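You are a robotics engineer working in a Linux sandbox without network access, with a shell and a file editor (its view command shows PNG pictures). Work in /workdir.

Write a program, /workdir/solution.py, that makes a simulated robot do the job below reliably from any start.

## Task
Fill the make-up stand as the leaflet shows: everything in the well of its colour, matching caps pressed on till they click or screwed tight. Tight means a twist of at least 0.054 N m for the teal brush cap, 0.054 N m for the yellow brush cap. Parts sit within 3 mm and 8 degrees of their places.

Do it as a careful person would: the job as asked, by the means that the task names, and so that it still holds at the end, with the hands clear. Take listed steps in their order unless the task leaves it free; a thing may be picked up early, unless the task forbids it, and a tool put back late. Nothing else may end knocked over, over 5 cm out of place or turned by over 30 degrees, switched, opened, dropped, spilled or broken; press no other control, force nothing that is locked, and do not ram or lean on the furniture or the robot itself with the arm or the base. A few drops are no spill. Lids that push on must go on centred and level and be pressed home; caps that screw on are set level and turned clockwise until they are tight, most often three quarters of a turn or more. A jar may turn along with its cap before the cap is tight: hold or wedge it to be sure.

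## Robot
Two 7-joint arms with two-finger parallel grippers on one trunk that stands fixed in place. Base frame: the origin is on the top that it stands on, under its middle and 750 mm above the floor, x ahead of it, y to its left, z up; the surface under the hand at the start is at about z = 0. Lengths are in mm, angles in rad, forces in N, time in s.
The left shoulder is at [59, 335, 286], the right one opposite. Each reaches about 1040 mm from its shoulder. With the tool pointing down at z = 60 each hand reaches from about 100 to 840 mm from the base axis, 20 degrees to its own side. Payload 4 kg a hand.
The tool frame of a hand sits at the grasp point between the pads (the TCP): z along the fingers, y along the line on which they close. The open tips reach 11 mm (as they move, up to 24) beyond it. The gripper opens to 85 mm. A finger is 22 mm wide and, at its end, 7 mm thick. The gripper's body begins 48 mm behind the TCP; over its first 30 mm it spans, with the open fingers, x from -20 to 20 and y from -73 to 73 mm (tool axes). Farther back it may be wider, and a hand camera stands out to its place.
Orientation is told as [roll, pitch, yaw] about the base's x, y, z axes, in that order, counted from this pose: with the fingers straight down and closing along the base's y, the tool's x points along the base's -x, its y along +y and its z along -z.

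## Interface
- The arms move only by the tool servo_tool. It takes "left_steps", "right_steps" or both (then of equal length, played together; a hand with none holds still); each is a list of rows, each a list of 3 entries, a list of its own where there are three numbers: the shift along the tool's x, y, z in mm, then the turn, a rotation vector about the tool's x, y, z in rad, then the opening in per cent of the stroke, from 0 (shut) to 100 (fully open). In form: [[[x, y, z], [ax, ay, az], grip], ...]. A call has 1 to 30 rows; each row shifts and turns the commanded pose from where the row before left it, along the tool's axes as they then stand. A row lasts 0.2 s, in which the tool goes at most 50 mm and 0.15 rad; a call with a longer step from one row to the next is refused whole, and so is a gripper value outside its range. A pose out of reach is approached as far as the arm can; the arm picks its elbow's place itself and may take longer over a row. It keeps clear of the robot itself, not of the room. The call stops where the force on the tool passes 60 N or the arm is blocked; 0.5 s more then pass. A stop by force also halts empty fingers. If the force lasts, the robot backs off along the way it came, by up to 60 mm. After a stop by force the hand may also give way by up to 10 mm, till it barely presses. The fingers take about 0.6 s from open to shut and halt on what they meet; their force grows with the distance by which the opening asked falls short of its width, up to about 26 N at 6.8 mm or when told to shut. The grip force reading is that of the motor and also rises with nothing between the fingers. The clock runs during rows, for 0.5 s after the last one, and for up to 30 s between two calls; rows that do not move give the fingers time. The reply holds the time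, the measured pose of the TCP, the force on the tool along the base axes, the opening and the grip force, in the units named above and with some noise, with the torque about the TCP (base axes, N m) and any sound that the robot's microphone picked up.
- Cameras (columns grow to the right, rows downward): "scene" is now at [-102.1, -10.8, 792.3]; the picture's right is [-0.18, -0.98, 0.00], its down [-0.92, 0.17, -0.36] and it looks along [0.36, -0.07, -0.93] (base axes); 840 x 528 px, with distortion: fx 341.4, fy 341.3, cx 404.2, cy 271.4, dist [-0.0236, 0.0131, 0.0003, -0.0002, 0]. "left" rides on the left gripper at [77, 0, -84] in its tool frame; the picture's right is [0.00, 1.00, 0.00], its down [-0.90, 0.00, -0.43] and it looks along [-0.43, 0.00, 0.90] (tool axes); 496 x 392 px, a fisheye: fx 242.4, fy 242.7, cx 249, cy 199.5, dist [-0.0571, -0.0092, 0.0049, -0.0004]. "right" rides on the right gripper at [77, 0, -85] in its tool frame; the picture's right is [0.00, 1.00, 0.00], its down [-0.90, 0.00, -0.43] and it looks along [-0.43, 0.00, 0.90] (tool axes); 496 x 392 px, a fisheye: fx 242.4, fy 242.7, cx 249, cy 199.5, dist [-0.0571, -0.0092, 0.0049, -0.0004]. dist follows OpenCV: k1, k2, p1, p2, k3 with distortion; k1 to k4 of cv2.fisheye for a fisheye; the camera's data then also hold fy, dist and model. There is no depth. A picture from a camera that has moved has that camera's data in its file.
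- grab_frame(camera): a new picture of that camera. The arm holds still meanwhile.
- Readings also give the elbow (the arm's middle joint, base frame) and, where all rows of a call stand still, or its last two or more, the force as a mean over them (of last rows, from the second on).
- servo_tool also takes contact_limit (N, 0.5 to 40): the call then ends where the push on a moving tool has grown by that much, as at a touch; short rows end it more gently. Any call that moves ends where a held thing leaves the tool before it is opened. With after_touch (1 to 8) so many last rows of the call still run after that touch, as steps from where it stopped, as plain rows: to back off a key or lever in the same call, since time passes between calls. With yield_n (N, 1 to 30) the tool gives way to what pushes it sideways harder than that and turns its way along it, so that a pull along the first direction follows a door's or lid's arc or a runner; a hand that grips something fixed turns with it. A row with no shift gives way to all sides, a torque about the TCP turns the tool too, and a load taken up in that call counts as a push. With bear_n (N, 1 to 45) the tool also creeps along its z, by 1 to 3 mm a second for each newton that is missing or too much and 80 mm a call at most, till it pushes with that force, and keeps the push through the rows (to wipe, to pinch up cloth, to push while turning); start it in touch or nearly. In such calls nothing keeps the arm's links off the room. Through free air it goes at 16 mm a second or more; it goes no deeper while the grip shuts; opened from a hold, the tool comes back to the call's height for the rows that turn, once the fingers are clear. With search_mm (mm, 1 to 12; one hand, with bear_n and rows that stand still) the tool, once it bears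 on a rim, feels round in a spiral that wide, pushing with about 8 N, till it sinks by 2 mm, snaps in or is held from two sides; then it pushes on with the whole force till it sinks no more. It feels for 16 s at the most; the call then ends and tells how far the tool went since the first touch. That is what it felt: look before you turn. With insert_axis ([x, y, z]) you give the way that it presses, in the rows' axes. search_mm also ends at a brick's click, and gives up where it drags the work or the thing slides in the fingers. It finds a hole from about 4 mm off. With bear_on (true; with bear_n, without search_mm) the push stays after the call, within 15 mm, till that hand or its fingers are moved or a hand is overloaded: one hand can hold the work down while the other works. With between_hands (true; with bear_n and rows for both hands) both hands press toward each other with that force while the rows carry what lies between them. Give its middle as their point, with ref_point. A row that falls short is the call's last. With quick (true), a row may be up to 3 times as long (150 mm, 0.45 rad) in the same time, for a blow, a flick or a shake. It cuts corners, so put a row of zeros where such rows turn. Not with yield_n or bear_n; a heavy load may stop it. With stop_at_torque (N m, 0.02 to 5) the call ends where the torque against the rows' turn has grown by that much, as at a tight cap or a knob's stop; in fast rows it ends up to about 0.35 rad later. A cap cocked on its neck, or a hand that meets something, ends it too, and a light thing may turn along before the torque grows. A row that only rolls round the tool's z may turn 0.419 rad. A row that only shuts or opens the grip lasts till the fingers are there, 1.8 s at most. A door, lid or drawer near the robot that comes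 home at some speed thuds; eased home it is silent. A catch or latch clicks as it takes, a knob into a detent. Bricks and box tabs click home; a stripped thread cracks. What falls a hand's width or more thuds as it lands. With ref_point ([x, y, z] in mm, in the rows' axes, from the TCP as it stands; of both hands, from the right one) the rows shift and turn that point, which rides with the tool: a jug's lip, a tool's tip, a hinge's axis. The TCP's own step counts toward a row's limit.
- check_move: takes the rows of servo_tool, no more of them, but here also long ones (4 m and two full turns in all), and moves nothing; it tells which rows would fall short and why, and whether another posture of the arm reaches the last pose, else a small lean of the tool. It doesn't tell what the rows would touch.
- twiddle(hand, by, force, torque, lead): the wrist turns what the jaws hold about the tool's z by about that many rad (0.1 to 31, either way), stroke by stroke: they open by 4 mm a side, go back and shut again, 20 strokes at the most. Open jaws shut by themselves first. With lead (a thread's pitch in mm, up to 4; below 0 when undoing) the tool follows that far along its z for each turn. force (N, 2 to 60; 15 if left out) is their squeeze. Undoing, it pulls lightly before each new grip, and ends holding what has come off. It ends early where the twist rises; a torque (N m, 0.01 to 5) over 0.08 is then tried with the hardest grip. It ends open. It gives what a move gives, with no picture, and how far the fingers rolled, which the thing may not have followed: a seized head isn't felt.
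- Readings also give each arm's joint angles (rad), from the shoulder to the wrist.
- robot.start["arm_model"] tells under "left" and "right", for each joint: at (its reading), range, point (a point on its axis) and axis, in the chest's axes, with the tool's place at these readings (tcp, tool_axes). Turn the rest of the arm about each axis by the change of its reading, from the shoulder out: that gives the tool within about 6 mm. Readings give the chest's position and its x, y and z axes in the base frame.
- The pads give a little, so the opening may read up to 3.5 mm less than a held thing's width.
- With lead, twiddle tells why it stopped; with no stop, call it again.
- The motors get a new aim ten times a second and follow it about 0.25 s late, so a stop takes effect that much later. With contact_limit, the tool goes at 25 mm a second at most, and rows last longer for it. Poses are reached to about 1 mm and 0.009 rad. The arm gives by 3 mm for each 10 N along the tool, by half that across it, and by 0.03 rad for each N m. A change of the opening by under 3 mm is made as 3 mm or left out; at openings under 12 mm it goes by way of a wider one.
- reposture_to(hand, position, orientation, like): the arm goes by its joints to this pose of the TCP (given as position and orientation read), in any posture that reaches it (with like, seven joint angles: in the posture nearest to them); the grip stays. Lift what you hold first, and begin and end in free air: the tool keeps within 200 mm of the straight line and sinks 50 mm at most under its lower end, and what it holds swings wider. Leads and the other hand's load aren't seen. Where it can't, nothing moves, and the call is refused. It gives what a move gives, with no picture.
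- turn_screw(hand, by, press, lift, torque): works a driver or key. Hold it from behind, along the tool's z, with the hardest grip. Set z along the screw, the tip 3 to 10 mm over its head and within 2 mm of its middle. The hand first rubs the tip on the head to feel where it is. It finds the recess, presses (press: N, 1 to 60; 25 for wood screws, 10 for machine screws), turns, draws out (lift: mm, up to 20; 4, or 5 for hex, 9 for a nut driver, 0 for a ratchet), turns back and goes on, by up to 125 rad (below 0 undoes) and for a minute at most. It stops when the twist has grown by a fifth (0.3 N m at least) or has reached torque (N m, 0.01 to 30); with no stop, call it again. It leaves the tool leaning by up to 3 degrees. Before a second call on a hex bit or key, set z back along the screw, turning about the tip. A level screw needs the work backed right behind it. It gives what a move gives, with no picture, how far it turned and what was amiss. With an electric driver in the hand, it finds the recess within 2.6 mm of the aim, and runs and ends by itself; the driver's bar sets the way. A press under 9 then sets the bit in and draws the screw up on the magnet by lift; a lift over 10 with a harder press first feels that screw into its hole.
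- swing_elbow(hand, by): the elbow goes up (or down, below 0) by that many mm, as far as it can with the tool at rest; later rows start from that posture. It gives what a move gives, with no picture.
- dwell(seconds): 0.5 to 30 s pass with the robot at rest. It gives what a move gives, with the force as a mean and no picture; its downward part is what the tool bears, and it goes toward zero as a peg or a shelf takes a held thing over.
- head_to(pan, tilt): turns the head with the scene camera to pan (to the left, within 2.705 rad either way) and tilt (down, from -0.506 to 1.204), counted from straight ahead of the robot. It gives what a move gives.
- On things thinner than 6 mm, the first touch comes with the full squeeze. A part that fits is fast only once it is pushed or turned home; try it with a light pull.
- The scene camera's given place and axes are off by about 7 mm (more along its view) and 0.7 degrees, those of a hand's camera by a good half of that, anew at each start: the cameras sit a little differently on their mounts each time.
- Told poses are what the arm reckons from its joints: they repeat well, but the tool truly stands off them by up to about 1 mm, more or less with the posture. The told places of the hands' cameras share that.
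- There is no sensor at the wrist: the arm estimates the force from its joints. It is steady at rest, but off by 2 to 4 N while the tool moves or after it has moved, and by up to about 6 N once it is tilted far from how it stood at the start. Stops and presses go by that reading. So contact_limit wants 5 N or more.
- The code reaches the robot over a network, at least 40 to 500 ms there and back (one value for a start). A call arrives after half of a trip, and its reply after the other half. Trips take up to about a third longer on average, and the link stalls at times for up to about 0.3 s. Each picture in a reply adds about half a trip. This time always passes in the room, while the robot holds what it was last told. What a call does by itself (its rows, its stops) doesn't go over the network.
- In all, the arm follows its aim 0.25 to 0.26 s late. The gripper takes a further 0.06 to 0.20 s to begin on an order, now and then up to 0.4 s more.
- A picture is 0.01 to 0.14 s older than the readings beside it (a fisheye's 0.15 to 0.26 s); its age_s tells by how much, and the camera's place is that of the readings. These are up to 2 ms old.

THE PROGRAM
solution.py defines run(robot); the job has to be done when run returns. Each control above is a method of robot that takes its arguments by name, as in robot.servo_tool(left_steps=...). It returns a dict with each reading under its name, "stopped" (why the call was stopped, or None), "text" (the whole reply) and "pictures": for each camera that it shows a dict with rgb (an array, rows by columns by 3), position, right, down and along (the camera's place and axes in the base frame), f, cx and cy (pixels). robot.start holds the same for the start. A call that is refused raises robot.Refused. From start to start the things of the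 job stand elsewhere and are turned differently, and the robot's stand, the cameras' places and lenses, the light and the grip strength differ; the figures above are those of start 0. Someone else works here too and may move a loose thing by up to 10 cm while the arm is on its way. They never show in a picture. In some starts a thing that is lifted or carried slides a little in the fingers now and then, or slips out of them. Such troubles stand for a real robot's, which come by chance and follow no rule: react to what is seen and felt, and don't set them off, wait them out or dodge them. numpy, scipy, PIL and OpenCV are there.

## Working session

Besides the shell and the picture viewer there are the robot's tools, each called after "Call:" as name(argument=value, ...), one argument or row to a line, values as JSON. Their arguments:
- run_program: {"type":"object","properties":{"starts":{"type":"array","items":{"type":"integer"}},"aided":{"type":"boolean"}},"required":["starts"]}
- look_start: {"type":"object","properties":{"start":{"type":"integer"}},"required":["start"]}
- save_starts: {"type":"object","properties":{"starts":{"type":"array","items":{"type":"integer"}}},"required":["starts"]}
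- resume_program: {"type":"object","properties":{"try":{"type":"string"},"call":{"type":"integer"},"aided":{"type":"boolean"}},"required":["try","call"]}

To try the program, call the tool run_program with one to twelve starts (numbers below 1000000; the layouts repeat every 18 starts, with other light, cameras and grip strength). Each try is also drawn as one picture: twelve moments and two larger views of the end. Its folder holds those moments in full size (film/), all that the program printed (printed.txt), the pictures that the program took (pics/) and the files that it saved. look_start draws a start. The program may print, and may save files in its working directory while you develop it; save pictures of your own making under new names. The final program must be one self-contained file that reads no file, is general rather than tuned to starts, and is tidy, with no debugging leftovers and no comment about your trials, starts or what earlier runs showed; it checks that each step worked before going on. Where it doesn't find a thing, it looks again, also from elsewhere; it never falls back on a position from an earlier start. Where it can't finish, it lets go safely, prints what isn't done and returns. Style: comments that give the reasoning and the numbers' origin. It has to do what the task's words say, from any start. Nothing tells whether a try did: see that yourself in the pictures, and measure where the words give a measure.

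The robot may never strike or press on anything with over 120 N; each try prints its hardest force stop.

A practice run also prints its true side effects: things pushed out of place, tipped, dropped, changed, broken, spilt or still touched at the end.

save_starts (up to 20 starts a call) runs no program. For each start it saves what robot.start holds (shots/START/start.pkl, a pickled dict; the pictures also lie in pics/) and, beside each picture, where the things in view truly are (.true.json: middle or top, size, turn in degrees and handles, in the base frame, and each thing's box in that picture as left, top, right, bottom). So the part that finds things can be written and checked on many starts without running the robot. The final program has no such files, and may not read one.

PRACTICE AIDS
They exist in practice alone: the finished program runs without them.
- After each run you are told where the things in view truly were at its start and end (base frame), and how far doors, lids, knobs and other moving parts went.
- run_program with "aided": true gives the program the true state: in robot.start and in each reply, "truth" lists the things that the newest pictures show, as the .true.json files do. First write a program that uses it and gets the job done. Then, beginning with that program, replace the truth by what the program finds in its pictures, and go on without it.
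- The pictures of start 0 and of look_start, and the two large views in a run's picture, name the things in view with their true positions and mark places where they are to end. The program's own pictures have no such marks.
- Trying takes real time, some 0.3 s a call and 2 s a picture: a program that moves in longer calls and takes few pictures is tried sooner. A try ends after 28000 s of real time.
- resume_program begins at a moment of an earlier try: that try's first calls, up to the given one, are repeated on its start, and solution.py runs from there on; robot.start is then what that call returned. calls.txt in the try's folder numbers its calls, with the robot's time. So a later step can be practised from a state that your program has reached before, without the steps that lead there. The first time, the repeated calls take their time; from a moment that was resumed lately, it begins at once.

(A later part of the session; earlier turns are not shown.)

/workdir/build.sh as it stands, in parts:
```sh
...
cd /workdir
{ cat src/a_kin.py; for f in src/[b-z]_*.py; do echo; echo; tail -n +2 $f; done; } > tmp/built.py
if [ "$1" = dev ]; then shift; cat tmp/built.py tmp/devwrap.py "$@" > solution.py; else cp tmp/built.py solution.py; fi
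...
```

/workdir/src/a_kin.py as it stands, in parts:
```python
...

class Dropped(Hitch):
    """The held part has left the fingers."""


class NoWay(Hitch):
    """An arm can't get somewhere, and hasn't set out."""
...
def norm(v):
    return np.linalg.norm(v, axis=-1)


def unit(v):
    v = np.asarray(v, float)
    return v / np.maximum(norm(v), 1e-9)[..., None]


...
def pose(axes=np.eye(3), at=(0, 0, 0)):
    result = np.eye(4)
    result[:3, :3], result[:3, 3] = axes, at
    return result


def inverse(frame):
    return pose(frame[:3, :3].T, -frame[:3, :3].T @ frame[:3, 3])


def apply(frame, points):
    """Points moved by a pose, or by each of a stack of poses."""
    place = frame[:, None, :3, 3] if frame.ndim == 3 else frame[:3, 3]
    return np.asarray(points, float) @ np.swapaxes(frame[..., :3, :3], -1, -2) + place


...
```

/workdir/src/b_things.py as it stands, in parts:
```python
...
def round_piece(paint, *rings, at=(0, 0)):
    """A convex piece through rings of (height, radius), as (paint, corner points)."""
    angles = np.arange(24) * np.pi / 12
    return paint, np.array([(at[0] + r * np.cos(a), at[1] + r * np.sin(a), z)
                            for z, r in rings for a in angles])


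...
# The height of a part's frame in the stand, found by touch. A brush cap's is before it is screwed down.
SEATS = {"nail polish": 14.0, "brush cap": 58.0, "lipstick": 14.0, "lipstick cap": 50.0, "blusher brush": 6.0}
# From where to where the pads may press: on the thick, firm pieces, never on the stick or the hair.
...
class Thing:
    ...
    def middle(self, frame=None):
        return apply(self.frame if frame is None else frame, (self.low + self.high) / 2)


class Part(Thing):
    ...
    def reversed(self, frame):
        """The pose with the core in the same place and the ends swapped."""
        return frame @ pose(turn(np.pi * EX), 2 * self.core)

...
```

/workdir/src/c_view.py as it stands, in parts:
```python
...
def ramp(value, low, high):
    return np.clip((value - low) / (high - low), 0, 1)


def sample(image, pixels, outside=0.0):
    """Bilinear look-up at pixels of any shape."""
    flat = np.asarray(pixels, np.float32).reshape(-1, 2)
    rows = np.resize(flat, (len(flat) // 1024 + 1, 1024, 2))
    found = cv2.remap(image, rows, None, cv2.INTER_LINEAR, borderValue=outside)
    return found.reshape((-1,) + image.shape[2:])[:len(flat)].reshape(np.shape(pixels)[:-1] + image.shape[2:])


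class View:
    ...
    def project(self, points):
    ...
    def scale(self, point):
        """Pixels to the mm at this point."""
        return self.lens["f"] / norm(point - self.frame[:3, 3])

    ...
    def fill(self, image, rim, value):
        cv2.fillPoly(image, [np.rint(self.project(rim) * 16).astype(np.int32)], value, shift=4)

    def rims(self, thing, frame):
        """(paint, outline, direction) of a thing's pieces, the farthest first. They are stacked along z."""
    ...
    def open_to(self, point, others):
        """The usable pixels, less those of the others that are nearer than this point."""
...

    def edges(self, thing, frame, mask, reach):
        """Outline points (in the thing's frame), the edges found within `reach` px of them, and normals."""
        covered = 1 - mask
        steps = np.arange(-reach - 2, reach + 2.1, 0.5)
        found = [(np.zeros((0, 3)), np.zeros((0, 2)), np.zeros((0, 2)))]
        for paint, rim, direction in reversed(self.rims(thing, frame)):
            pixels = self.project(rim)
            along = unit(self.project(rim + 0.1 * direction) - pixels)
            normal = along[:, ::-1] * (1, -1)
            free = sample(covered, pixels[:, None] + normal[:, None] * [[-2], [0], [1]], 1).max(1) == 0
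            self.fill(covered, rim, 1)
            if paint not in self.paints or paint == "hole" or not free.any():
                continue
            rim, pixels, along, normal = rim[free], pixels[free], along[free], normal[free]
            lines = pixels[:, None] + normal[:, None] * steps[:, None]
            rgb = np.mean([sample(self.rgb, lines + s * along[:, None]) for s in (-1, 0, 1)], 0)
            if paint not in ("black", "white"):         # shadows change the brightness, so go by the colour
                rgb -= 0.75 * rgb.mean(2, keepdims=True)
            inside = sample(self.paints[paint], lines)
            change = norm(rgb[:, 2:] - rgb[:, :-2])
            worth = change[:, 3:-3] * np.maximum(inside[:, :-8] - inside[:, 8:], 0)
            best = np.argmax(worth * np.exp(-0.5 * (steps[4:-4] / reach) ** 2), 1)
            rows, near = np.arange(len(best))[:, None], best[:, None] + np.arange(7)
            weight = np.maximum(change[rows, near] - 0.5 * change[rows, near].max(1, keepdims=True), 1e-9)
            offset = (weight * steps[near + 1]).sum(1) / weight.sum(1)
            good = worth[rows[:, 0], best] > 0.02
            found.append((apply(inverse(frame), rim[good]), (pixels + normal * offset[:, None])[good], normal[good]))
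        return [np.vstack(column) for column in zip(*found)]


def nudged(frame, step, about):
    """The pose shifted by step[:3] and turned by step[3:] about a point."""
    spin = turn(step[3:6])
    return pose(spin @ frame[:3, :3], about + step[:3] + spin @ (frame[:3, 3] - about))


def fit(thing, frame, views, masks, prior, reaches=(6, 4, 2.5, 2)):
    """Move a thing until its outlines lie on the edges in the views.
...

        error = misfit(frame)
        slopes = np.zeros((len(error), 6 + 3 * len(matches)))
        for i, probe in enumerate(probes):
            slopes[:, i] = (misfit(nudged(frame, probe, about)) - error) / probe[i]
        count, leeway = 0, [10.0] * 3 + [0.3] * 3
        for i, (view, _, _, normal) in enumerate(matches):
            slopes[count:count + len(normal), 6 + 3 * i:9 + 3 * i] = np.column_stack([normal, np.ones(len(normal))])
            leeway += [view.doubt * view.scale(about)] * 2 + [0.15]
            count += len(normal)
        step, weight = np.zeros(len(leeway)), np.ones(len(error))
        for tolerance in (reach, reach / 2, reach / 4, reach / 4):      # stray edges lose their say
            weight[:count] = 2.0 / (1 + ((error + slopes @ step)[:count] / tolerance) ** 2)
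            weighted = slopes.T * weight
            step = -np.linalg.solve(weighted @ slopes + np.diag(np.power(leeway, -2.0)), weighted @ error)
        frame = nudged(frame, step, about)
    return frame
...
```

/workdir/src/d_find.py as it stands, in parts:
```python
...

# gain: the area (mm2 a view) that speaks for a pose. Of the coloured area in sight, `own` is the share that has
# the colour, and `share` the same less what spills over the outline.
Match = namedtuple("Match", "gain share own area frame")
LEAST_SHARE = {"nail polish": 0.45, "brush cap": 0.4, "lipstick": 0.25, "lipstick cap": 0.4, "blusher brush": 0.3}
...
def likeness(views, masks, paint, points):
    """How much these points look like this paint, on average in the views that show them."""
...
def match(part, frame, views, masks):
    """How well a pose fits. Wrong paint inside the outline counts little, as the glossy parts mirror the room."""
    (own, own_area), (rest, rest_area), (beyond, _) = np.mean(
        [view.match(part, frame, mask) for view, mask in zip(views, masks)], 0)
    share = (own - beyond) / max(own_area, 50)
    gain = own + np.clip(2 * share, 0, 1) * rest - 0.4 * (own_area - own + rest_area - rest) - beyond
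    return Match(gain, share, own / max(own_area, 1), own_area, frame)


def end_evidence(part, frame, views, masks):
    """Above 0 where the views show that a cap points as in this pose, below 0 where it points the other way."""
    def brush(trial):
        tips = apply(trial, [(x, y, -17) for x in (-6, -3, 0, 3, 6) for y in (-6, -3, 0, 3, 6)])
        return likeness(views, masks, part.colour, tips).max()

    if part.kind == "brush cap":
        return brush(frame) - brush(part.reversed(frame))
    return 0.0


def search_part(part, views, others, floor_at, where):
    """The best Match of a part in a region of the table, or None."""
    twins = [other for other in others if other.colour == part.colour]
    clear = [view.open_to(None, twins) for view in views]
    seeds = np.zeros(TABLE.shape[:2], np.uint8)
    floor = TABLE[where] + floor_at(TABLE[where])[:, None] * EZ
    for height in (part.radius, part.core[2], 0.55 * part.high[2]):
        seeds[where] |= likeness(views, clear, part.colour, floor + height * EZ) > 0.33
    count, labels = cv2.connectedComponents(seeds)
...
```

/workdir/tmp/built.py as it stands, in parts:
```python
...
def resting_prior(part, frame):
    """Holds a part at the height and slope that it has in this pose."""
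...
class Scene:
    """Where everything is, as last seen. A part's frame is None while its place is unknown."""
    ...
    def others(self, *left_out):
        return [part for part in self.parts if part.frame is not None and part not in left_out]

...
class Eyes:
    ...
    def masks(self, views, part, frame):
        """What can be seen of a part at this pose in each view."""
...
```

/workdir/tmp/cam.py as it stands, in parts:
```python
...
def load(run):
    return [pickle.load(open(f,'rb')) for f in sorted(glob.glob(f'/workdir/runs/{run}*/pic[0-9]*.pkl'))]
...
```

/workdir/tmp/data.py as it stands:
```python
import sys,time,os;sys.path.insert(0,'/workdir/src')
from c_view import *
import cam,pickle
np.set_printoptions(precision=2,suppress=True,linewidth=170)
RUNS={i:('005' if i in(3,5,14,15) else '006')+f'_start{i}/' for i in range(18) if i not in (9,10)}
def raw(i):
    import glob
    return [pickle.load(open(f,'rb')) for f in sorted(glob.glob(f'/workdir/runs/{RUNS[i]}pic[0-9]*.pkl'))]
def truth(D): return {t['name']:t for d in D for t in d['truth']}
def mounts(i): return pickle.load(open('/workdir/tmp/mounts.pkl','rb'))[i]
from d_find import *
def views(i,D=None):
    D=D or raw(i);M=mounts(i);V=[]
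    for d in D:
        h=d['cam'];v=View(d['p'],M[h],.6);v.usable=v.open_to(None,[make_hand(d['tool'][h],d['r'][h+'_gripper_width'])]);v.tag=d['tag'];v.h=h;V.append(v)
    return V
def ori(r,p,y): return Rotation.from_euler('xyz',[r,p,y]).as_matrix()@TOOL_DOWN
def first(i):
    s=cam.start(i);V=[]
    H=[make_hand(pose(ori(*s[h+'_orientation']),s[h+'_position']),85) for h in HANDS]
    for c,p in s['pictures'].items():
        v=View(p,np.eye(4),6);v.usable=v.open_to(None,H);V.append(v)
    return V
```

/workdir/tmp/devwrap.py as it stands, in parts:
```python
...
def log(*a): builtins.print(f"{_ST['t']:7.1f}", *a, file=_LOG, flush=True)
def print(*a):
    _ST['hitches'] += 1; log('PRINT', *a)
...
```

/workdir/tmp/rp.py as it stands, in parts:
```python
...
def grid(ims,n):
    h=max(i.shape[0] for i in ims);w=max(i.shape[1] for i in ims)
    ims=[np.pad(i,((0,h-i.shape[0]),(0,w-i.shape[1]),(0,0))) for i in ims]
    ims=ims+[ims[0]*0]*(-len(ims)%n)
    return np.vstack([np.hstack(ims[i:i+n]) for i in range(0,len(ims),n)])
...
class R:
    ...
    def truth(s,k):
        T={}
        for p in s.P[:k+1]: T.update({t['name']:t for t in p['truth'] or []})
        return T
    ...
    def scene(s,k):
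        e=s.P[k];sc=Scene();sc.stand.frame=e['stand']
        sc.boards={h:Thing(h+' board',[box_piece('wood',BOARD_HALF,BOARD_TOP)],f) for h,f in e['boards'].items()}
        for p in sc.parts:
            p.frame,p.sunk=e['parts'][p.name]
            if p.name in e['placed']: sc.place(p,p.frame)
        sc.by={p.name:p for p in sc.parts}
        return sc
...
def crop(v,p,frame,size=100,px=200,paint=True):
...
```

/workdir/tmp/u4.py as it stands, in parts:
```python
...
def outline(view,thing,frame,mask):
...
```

```bash
cd /workdir/tmp; OMP_NUM_THREADS=1 timeout 500 python3 u4.py 014_start8 014_start10 2>&1 | cut -c1-190 | head -30
```

```text
16 teal nail polish 24 | 1,0.0,0 (-1,0.1) 72/72 | 1,-0.4,0 (-1,-0.7) 72/72 | -1,-0.4,0 (-1,-0.3) 73/73 | 0,-0.4,0 (-1,-0.4) 72/72
23 yellow nail poli 0 | 1,0.0,0 (-0,-0.5) 54/54 | 2,0.0,0 (-0,-0.7) 66/66 | 3,0.4,0 (-0,0.1) 62/61 | 0,0.4,0 (1,-0.4) 64/64
51 teal brush cap 55 | 8,0.4,-3 (-2,1.0) 61/58 | 5,0.8,0 (-3,0.7) 75/74 | 0,0.0,3 (-2,1.8) 67/65 | 3,0.0,0 (-2,1.6) 59/58
67 yellow brush cap 55 | 0,0.0,0 (-2,0.1) 59/59 | 4,0.0,0 (-2,0.6) 70/69 | 1,2.0,0 (-2,2.0) 71/59 | 2,2.4,0 (-2,1.9) 62/43
76 pink lipstick 0 | 3,0.0,3 (0,-0.6) 60/59 | 5,0.4,3 (1,-0.8) 59/57 | 0,0.0,0 (0,-0.3) 58/58 | 4,0.4,3 (1,0.0) 62/59
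83 red lipstick 12 | 0,0.0,0 (-0,0.1) 58/58 | 1,-0.4,0 (1,-0.5) 65/65 | -1,0.0,0 (0,-0.1) 66/66 | -1,0.0,0 (-0,0.0) 66/66
90 purple lipstick -12 | 1,-0.4,0 (-0,-0.1) 67/67 | -1,-0.4,0 (0,-0.9) 63/63 | 0,0.0,0 (1,-0.7) 63/63 | 0,0.0,0 (0,-0.4) 62/62 | -1,0.0,0 (0,-0.9) 62/62
98 orange lipstick -12 | 0,-0.4,0 (-0,-0.3) 65/65 | -1,-0.4,0 (-0,-0.5) 69/69 | -1,-0.4,0 (-1,-1.0) 65/65 | -1,0.0,0 (-1,-0.2) 63/63
105 pink lipstick ca 12 | 3,0.0,0 (0,-1.4) 65/64 | -3,0.4,-3 (1,-1.0) 36/34 | 4,0.0,0 (0,-1.0) 66/65 | 0,0.0,-3 (0,-1.4) 59/56
112 red lipstick cap 0 | 3,0.4,0 (0,-1.1) 67/67 | 1,-0.4,-3 (0,-1.4) 61/60 | 4,0.4,0 (0,-1.3) 82/81 | 5,-0.4,0 (-0,-1.8) 71/68
16 teal nail polish -12 | 2,0.0,0 (-1,0.3) 61/61 | 1,0.4,0 (-1,0.5) 71/71 | 1,0.0,0 (-2,0.3) 62/62 | 1,0.4,0 (-1,0.8) 58/58
25 yellow nail poli -12 | 3,0.0,0 (-1,0.3) 51/50 | 3,0.0,0 (-1,0.7) 67/67 | 3,0.0,0 (-1,0.6) 57/56 | 2,0.0,0 (-1,0.3) 60/60
64 yellow brush cap -55 | 0,0.0,0 (0,0.4) 59/59 | 2,0.0,3 (-0,0.6) 61/61 | 5,0.8,3 (-1,1.3) 65/64 | 4,1.2,6 (-0,0.5) 66/62 | 5,1.2,0 (1,1.0) 70/65
74 teal brush cap -35 | 0,-1.2,0 (-0,-0.5) 60/59 | 2,-0.8,0 (-1,0.3) 71/71 | 8,0.0,3 (0,0.5) 73/67 | 6,0.0,3 (0,-0.1) 63/58 | 8,0.0,3 (-0,-0.2) 67/62
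86 teal brush cap -55 | 3,0.0,3 (-1,0.1) 45/43 | 4,-0.4,0 (-1,0.3) 59/57 | 4,0.0,0 (-1,0.4) 52/51 | 4,0.0,0 (-0,0.3) 51/49
92 teal brush cap 55 | -6,0.8,3 (-1,1.0) 64/63 | 0,0.4,0 (-1,0.8) 65/65 | 8,1.2,3 (4,0.9) 71/43 | 4,-3.2,-6 (4,0.5) 63/51 | 8,1.2,3 (4,0.7) 59/43
102 red lipstick -114 | -1,-0.8,0 (1,-1.1) 53/53 | 0,-1.6,-3 (1,-0.6) 55/54 | 1,-0.4,0 (1,-0.1) 43/43 | 1,-0.4,0 (0,-0.2) 45/45
121 red lipstick 55 | 8,-1.2,-3 (-1,-0.2) 52/49 | -1,-0.4,0 (-0,0.1) 54/54 | -1,-2.4,0 (-0,-1.2) 56/40 | 0,-4.0,-6 (0,-0.6) 56/34 | -2,-2.4,0 (-1,-0.1) 58/41
169 orange lipstick 12 | 5,0.4,3 (-0,0.4) 50/49 | 1,0.0,0 (-0,0.3) 54/54 | 0,0.0,0 (-0,-0.3) 58/58 | 8,0.0,3 (-0,0.3) 60/57
181 pink lipstick 0 | 3,-0.4,3 (-0,0.4) 52/49 | 3,-0.4,3 (-0,0.0) 61/59 | 5,-0.4,3 (0,-0.2) 64/62 | 3,0.0,3 (-0,0.3) 55/50
243 red lipstick cap 55 | 8,0.0,-3 (-3,0.7) 63/61 | 2,-0.8,0 (-3,0.4) 71/71 | 0,-1.2,0 (-4,0.7) 69/69 | 2,0.4,3 (-4,0.6) 63/55 | -4,0.0,6 (-3,0.9) 65/59 | 4,-2.4,0 (-4,-1.7) 65/35
251 pink lipstick ca 24 | 8,0.0,3 (-0,0.1) 67/65 | 2,-1.2,0 (-2,-1.2) 68/67 | 3,-1.2,0 (-2,-1.3) 59/56 | 3,-0.8,0 (-1,-1.5) 61/61
268 orange lipstick  0 | 3,0.4,0 (-0,0.3) 66/65 | 4,0.0,0 (-1,0.4) 72/68 | 3,0.4,0 (-1,-0.0) 60/59 | 4,0.4,0 (-0,0.2) 66/64
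275 red lipstick cap 0 | 3,0.4,0 (-0,0.2) 68/68 | 4,-0.4,0 (-0,-0.5) 75/71 | 3,0.0,0 (-0,0.4) 87/86 | 2,0.0,-3 (0,-0.2) 69/65
493 blue blusher bru -55 | -4,-0.4,6 (1,-0.2) 37/35 | -2,-2.8,-6 (1,-2.7) 69/56 | -2,-2.8,-6 (1,-2.8) 69/55 | -2,-2.8,-6 (1,-3.0) 68/55 | -2,-2.8,-6 (1,-3.1) 66/53
0.2407066822052002
```

```bash
cd /workdir && cp -r src tmp/src_014 && python3 - <<'EOF'
import re
def sub(path, old, new, count=1):
    s = open(path).read()
    assert s.count(old) >= 1, (path, old[:60])
    open(path, 'w').write(s.replace(old, new, count))

sub('src/a_kin.py', '''class Dropped(Hitch):
    """The held part has left the fingers."""


''', '')
sub('src/b_things.py', '"blusher brush": 6.0}', '"blusher brush": 14.0}')

sub('src/c_view.py', '''    def edges(self, thing, frame, mask, reach):
        """Outline points (in the thing's frame), the edges found within `reach` px of them, and normals."""
        covered = 1 - mask
        steps = np.arange(-reach - 2, reach + 2.1, 0.5)
        found = [(np.zeros((0, 3)), np.zeros((0, 2)), np.zeros((0, 2)))]
        for paint, rim, direction in reversed(self.rims(thing, frame)):
            pixels = self.project(rim)
            along = unit(self.project(rim + 0.1 * direction) - pixels)
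            normal = along[:, ::-1] * (1, -1)
            free = sample(covered, pixels[:, None] + normal[:, None] * [[-2], [0], [1]], 1).max(1) == 0
            self.fill(covered, rim, 1)
            if paint not in self.paints or paint == "hole" or not free.any():
                continue
            rim, pixels, along, normal = rim[free], pixels[free], along[free], normal[free]
            lines = pixels[:, None] + normal[:, None] * steps[:, None]
''', '''    def outline(self, thing, frame, mask):
        """For each piece, what is in sight of its outline: (paint, points, pixels, outward normals)."""
        covered = 1 - mask
        for paint, rim, direction in reversed(self.rims(thing, frame)):
            pixels = self.project(rim)
            normal = unit(self.project(rim + 0.1 * direction) - pixels)[:, ::-1] * (1, -1)
            free = sample(covered, pixels[:, None] + normal[:, None] * [[-2], [0], [1]], 1).max(1) == 0
            self.fill(covered, rim, 1)
            if free.any():
                yield paint, rim[free], pixels[free], normal[free]

    def sharpness(self, points, normals):
        """How clear an edge (0 to 1) runs through each of these points, square to its normal in the picture."""
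        image = cv2.GaussianBlur(np.sqrt(self.rgb + 0.05), (0, 0), 0.7)
        pixels, inner = self.project(points), cv2.erode(self.usable, np.ones((3, 3), np.uint8))[..., None]
        dx, dy = (sample(inner * cv2.Sobel(image, -1, *order, scale=1 / 8), pixels) for order in ((1, 0), (0, 1)))
        x, y = normals[:, :1], normals[:, 1:]
        step = np.maximum(norm(dx * x + dy * y) - norm(dx * y - dy * x), 0)
        return step / (step + 0.04)

    def edges(self, thing, frame, mask, reach):
        """Outline points (in the thing's frame), the edges found within `reach` px of them, and normals."""
        steps = np.arange(-reach - 2, reach + 2.1, 0.5)
        found = [(np.zeros((0, 3)), np.zeros((0, 2)), np.zeros((0, 2)))]
        for paint, rim, pixels, normal in self.outline(thing, frame, mask):
            if paint in ("plain", "hole"):
                continue
            along = normal[:, ::-1] * (-1, 1)
            lines = pixels[:, None] + normal[:, None] * steps[:, None]
''')
sub('src/c_view.py', "leeway += [view.doubt * view.scale(about)] * 2 + [0.15]", "leeway += [view.doubt * view.scale(about)] * 2 + [SWELL(view.scale(about))]")
sub('src/c_view.py', "def nudged(", "SWELL = lambda scale: 0.15\ndef nudged(")

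sub('src/d_find.py', '''# gain: the area (mm2 a view) that speaks for a pose. Of the coloured area in sight, `own` is the share that has
# the colour, and `share` the same less what spills over the outline.
Match = namedtuple("Match", "gain share own area frame")''', '''# gain: the area (mm2 a view) that speaks for a pose. share: how much of the coloured pieces has their colour, less
# what spills over the outline. whole: how much of all the `area` in sight has the right paints.
Match = namedtuple("Match", "gain share whole area frame")''')
sub('src/d_find.py', "    return Match(gain, share, own / max(own_area, 1), own_area, frame)",
    "    return Match(gain, share, (own + rest) / max(own_area + rest_area, 1), own_area + rest_area, frame)")
s = open('src/d_find.py').read()
a, b = s.index('def end_evidence('), s.index('def search_part(')
s = s[:a] + '''def end_sign(part, frame, view, mask):
    """How much a view shows the mark of a part's end where this pose puts it: a brush, a neck or a dark mouth."""
    if part.kind == "brush cap":
        tips = apply(frame, [(x, y, -17) for x in (-6, -3, 0, 3, 6) for y in (-6, -3, 0, 3, 6)])
        return likeness([view], [mask], part.colour, tips).max()
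    if part.kind == "nail polish":
        neck = [view.sharpness(rim, normal).sum() for paint, rim, _, normal in view.outline(part, frame, mask)
                if paint != part.colour]
        return sum(neck) / (20 * view.scale(frame[:3, 3]))
    eye = unit(apply(inverse(frame), view.frame[:3, 3]))
    clarity = ramp(-eye[2] * view.scale(frame[:3, 3]), 0.25, 0.7)       # from the pixels to the mm across the end
    if part.kind != "lipstick cap" or not clarity:
        return 0.0
    inside = apply(frame, round_piece("", (0, 1.5), (0, 3), (0, 4.5), (0, 6))[1])
    side = round_piece("", *((z, part.radius) for z in range(6, 40, 8)))[1]
    inside, side = (sample(view.rgb.max(2), view.project(points))[sample(mask, view.project(points)) > 0] for points in
                    (inside[inside[:, 2] > frame[2, 3] - 2], apply(frame, side[unit(side[:, :2]) @ unit(eye[:2]) > 0.5])))
    if len(inside) < 30 or len(side) < 5:
        return 0.0
    # A mouth is darker beside the cap's side, and less even, than a closed end: this is under 0.16 or over 0.24.
    low, quarter, high = np.percentile(inside, (15, 25, 85)) + 0.005
    return clarity * np.clip(np.log(0.19 / (quarter / (np.median(side) + 0.005) * low / high)), -1, 1)


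def end_evidence(part, frame, views, masks):
    """Above 0 where the views show that a part points as in this pose, below 0 where it points the other way."""
    return np.mean([end_sign(part, frame, view, mask) - end_sign(part, part.reversed(frame), view, mask)
                    for view, mask in zip(views, masks)])


''' + s[b:]
open('src/d_find.py', 'w').write(s)
EOF
cd tmp; cat t11.py | head -40
cat > v1.py <<'EOF'
from rp import *
import data
for i in data.RUNS:
    V=data.views(i);F=pickle.load(open(f'found{i}.pkl','rb'))['parts'];T=data.truth(data.raw(i))
    sc=Scene()
    for p in sc.parts: p.frame=F.get(p.name)
    s=f'{i}:'
    for p in sc.others():
        if p.kind in('lipstick cap','nail polish','brush cap'):
            h='left' if p.kind=='nail polish' else 'right';W=[v for v in V if v.h==h and 'board' in v.tag]
            M=[v.open_to(p.middle(),sc.others(p)) for v in W]
            s+=f" {''.join(w[0] for w in p.kind.split())}{'L' if abs(p.frame[2,2])<.9 else ''} {end_evidence(p,p.frame,W,M):.2f}"
    print(s)
EOF
OMP_NUM_THREADS=1 python3 v1.py
```

```text
from data import *
import multiprocessing as mp
cv2.setNumThreads(1)
def inside(frame,half,p): return (abs(apply(inverse(frame),p)[...,:2])<half).all(-1)
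def one(i):
    out=[];D=raw(i);T=truth(D);V=views(i,D);t0=time.time()
    st=make_stand();sv=[v for v in V if v.tag=='stand' and v.h=='left']
    B=[v for v in V if v.tag=='board']
    t=[t for t in D[0]['truth']+D[3]['truth'] if t['name']=='make-up stand'][0]
    T={**T,**truth(D[:6])}
    st.frame=flat_pose(*t['centre'][:2],0,np.radians(t['yaw']))
    boards={h:find_board([v for v in B if v.h==h],h) for h in HANDS}
    def floor_at(p):
        return np.maximum(STAND_TOP*inside(st.frame,STAND_HALF,p),BOARD_TOP*(inside(boards['left'].frame,BOARD_HALF,p)|inside(boards['right'].frame,BOARD_HALF,p)))
    others=[]
    for c,(_,_,dot) in WELLS.items():
        d=Thing('dot',[round_piece(c,(STAND_TOP,DOT_RADIUS+1),at=dot)],st.frame);d.colour=c;others.append(d)
    others.append(st)
    names=[(c,'nail polish') for c in('teal','yellow')]+[('blue','blusher brush')]+[(c,'brush cap') for c in('teal','yellow')]+[(c,k) for k in('lipstick cap','lipstick') for c in('pink','red','purple','orange')]
    res={}
    for c,k in names:
        p=Part(c,k);p.sunk=24 if c=='blue' else None;h='right' if 'cap' in k else 'left'
        where=norm(TABLE-boards[h].frame[:3,3])<290
        f=search_part(p,[v for v in B if v.h==h],others,floor_at,where)
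        t=T[p.name]
        if not f: out.append(f'{i} {p.name} NONE');continue
        p.frame=f.frame;others.append(p);res[p.name]=p.frame
        e=p.middle()-t['centre'];tilt=np.degrees(np.arccos(p.frame[2,2]))
        if t['tilt']>45: dy=(np.degrees(np.arctan2(p.frame[1,2],p.frame[0,2]))-t['yaw'])%180-90
        else: dy=(np.degrees(yaw_of(p.frame))-t['yaw']+45)%90-45 if p.square else 0
        away=unit(p.middle()-boards[h].frame[:3,3])@p.frame[:3,2]
        if norm(e)>5 or abs(tilt-t['tilt'])>6 or f.share<.4 or (t['tilt']>45 and 'cap' not in k and away<0):
            out.append(f"{i} {p.name} {t['centre']} e={e} tilt {tilt:.0f}/{t['tilt']} dyaw {dy:.1f} away {away:.1f} {f.gain:.0f} {f.share:.2f}")
    pickle.dump(dict(parts=res,stand=st.frame,boards={h:b.frame for h,b in boards.items()}),open(f'found{i}.pkl','wb'))
    return '\n'.join(out+[f'-- {i} {time.time()-t0:.0f}s'])
if __name__=='__main__':
    L=[int(a) for a in sys.argv[1:]] or list(RUNS)
    with mp.Pool(2) as P:
        for r in P.imap(one,L): print(r,flush=True)
0: np 0.80 npL -0.17 bcL 0.28 bcL 0.40 lcL 0.07 lc 1.00 lcL 0.00 lc 0.86
1: np 0.82 np 0.80 bcL 0.47 bcL 0.48 lcL 0.01 lcL 0.08 lc 0.94 lc 1.00
2: np 0.86 np 0.99 bcL 0.44 bcL 0.66 lc 1.00 lcL 0.02 lc 0.88 lc 0.98
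3: npL -0.12 np 0.51 bcL 0.90 bcL 0.73 lcL 0.05 lcL 0.01 lcL 0.17 lc 0.88
4: npL 0.20 np 1.04 bcL 0.20 bcL 0.32 lcL -0.01 lc 0.91 lcL 0.03 lc 0.60
5: np 0.91 npL -0.12 bcL 0.17 bcL 0.51 lc 0.88 lcL 0.08 lc 1.00 lc 1.00
6: np 0.95 npL -0.12 bcL 0.08 bcL 0.34 lc 0.97 lcL -0.00 lc 0.87 lc 1.00
7: np 1.13 np 0.95 bcL 0.50 bcL 0.32 lc 0.62 lc 0.85 lcL -0.01 lc 0.67
8: np 0.91 np 0.78 bcL 0.54 bcL 0.37 lc 0.61 lc 0.88 lc 0.83 lc 0.88
11: np 0.62 np 0.84 bcL 0.97 bcL 0.04 lc 0.99 lc 1.00 lcL 0.10 lcL 0.00
12: npL 0.06 np 1.01 bcL 0.49 bcL 0.24 lc 0.67 lc 0.92 lcL 0.09 lc 0.95
13: np 0.79 np 0.65 bcL 0.66 bcL 0.37 lc 0.91 lcL 0.00 lc 0.89 lc 0.99
14: np 0.99 np 0.65 bcL 0.27 bcL 0.30 lc 0.89 lcL 0.00 lc 0.96 lc 1.00
15: npL -0.02 npL -0.12 bcL 0.92 bcL 0.59 lc 1.00 lc 0.83 lc 0.59 lc 0.94
16: np 0.98 np 0.84 bcL 1.00 bcL 0.20 lc 1.00 lc 0.88 lc 0.90 lc 0.88
17: np 0.95 np 1.01 bcL 0.44 bcL 0.69 lc 0.88 lcL 0.02 lc 0.99 lc 0.93
```

```bash
cd /workdir/tmp; cat > v2.py <<'EOF'
from rp import *
import data
rows=[]
for i in data.RUNS:
    F=pickle.load(open(f'found{i}.pkl','rb'))['parts']
    sc=Scene()
    for p in sc.parts: p.frame=F.get(p.name)
    for p in sc.others():
        if p.kind=='nail polish' and abs(p.frame[2,2])<.9:
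            V=data.views(i);T=data.truth(data.raw(i)[:6])
            W=[v for v in V if v.h=='left' and 'board' in v.tag]
            M=[v.open_to(p.middle(),sc.others(p)) for v in W]
            print(i,(T[p.name]['centre']-p.middle())@p.frame[:3,2],[(round(end_sign(p,p.frame,v,m),2),round(end_sign(p,p.reversed(p.frame),v,m),2)) for v,m in zip(W,M)])
            rows+= [crop(v,p,p.frame,100,150,False) for v in W]
cv2.imwrite('o.png',grid(rows,6))
EOF
OMP_NUM_THREADS=1 python3 v2.py | sed 's/np.float[0-9]*//g'
```

```text
0 -0.8838844402425134 [((0.0), (0.32)), ((0.11), (0.21)), ((0.19), (0.29))]
3 -1.1352096211774967 [((0.0), (0.28)), ((0.21), (0.17)), ((0.2), (0.33))]
4 -0.3770031371803676 [((0.25), (0.19)), ((0.45), (0.31)), ((0.4), (0.0))]
5 -0.8765615568399779 [((0.01), (0.17)), ((0.0), (0.19)), ((0.0), (0.0))]
6 -1.0330040315805527 [((0.2), (0.24)), ((0.17), (0.2)), ((0.05), (0.34))]
12 -0.11183411768832995 [((0.17), (0.17)), ((0.3), (0.2)), ((0.14), (0.07))]
15 -0.6100266975228179 [((0.09), (0.09)), ((0.25), (0.23)), ((0.1), (0.16))]
15 0.7046996053149467 [((0.03), (0.24)), ((0.0), (0.16)), ((0.0), (0.0))]
```

View /workdir/tmp/o.png

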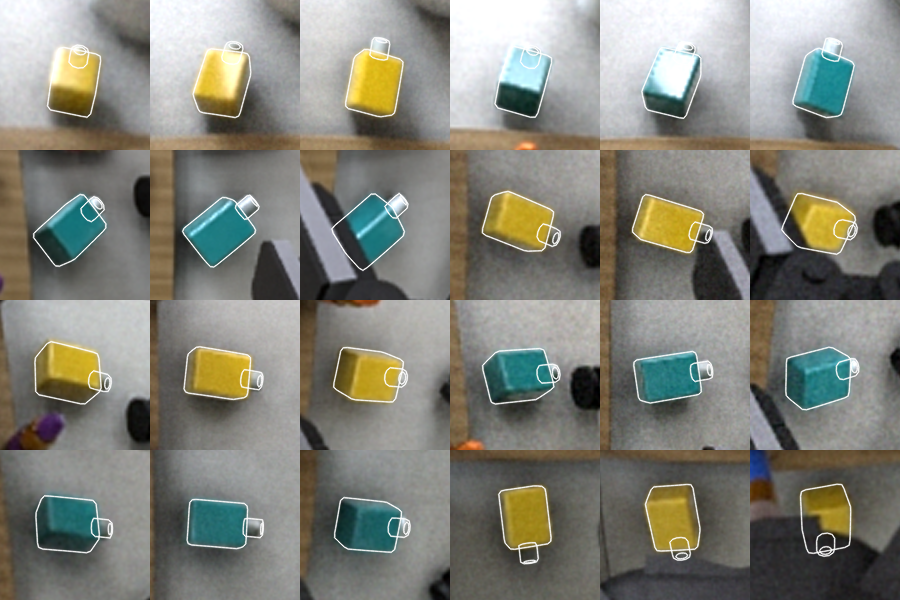

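```bash
cd /workdir && python3 - <<'EOF'
s=open('src/d_find.py').read()
a,b=s.index("        neck = [view.sharpness"),s.index("    eye = unit(apply(inverse(frame), view.frame")
s=s[:a]+"        return match(part, frame, [view], [mask]).gain / 150        # mm2, the neck's area\n"+s[b:]
s=s.replace("0.25, 0.7)","0.25, 0.5)")
open('src/d_find.py','w').write(s)
EOF
cd tmp; sed -i 's/\[(round(end_sign(p,p.frame,v,m),2),round(end_sign(p,p.reversed(p.frame),v,m),2)) for/[round(end_evidence(p,p.frame,[v],[m]),2) for/' v2.py; OMP_NUM_THREADS=1 python3 v2.py | sed 's/np.float[0-9]*//g';  OMP_NUM_THREADS=1 python3 v1.py | grep -o "lcL [-0-9.]*" | cut -c5- | tr '\n' ' '
```

```text
0 -0.8838844402425134 [(0.92), (0.43), (0.52)]
3 -1.1352096211774967 [(1.04), (0.56), (0.35)]
4 -0.3770031371803676 [(0.78), (0.52), (0.02)]
5 -0.8765615568399779 [(0.74), (0.65), (0.0)]
6 -1.0330040315805527 [(0.75), (0.16), (1.28)]
12 -0.11183411768832995 [(1.08), (0.27), (1.22)]
15 -0.6100266975228179 [(0.67), (0.45), (1.02)]
15 0.7046996053149467 [(0.04), (0.97), (0.07)]
0.13 0.00 0.01 0.14 0.03 0.09 0.02 0.30 -0.01 0.05 0.14 -0.01 -0.01 0.19 0.00 0.17 0.00 0.01 0.04 
```

```bash
cd /workdir/tmp; cat > v3.py <<'EOF'
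from rp import *
import c_view
opts={'.15':lambda s:.15,'.3':lambda s:.3,'.4+':lambda s:.4+.15*s,'.2s':lambda s:.2*s,'1.5':lambda s:1.5}
E={k:[] for k in opts};names=[]
for n in ('014_start8','014_start10'):
    r=R(n)
    for k,e in enumerate(r.P):
        if e['who'][-1]=='take' and k<300:
            sc=r.scene(k-2);p=sc.by[e['part']];V=[r.view(k-2),r.view(k-1)];t=r.truth(k-1)[p.name];f0=p.frame
            M=Eyes(None,sc,[]).masks(V,p,f0);names.append((n[-2:],k,p.name,round(f0[2,2],1)))
            for o,f in opts.items():
                c_view.SWELL=f
                g=fit(p,f0,V[:1],M[:1],resting_prior(p,f0));g=fit(p,g,V,M,resting_prior(p,f0))
                E[o].append(norm((p.middle(g)-t['centre'])[:2]))
for o in opts: print(o,np.round([np.mean(E[o]),np.percentile(E[o],90),np.max(E[o])],2))
for i,n in enumerate(names):
    if max(E[o][i] for o in opts)>1.5: print(n,np.array([E[o][i] for o in opts]))
EOF
OMP_NUM_THREADS=1 python3 v3.py | sed 's/np.float[0-9]*//g'
```

```text
.15 [0.79 1.39 3.15]
.3 [0.75 1.39 2.95]
.4+ [0.74 1.38 2.89]
.2s [0.76 1.39 3.  ]
1.5 [0.73 1.37 2.86]
('t8', 46, 'teal brush cap', (-0.0)) [1.52 1.43 1.41 1.45 1.39]
('t8', 51, 'teal brush cap', (-0.0)) [2.34 1.87 1.66 1.99 1.59]
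('t8', 67, 'yellow brush cap', (-0.0)) [3.15 2.67 2.43 2.81 2.34]
('10', 92, 'teal brush cap', (-0.0)) [1.93 1.42 1.21 1.53 1.13]
('10', 243, 'red lipstick cap', (-0.0)) [3.07 2.95 2.89 3.   2.86]
```

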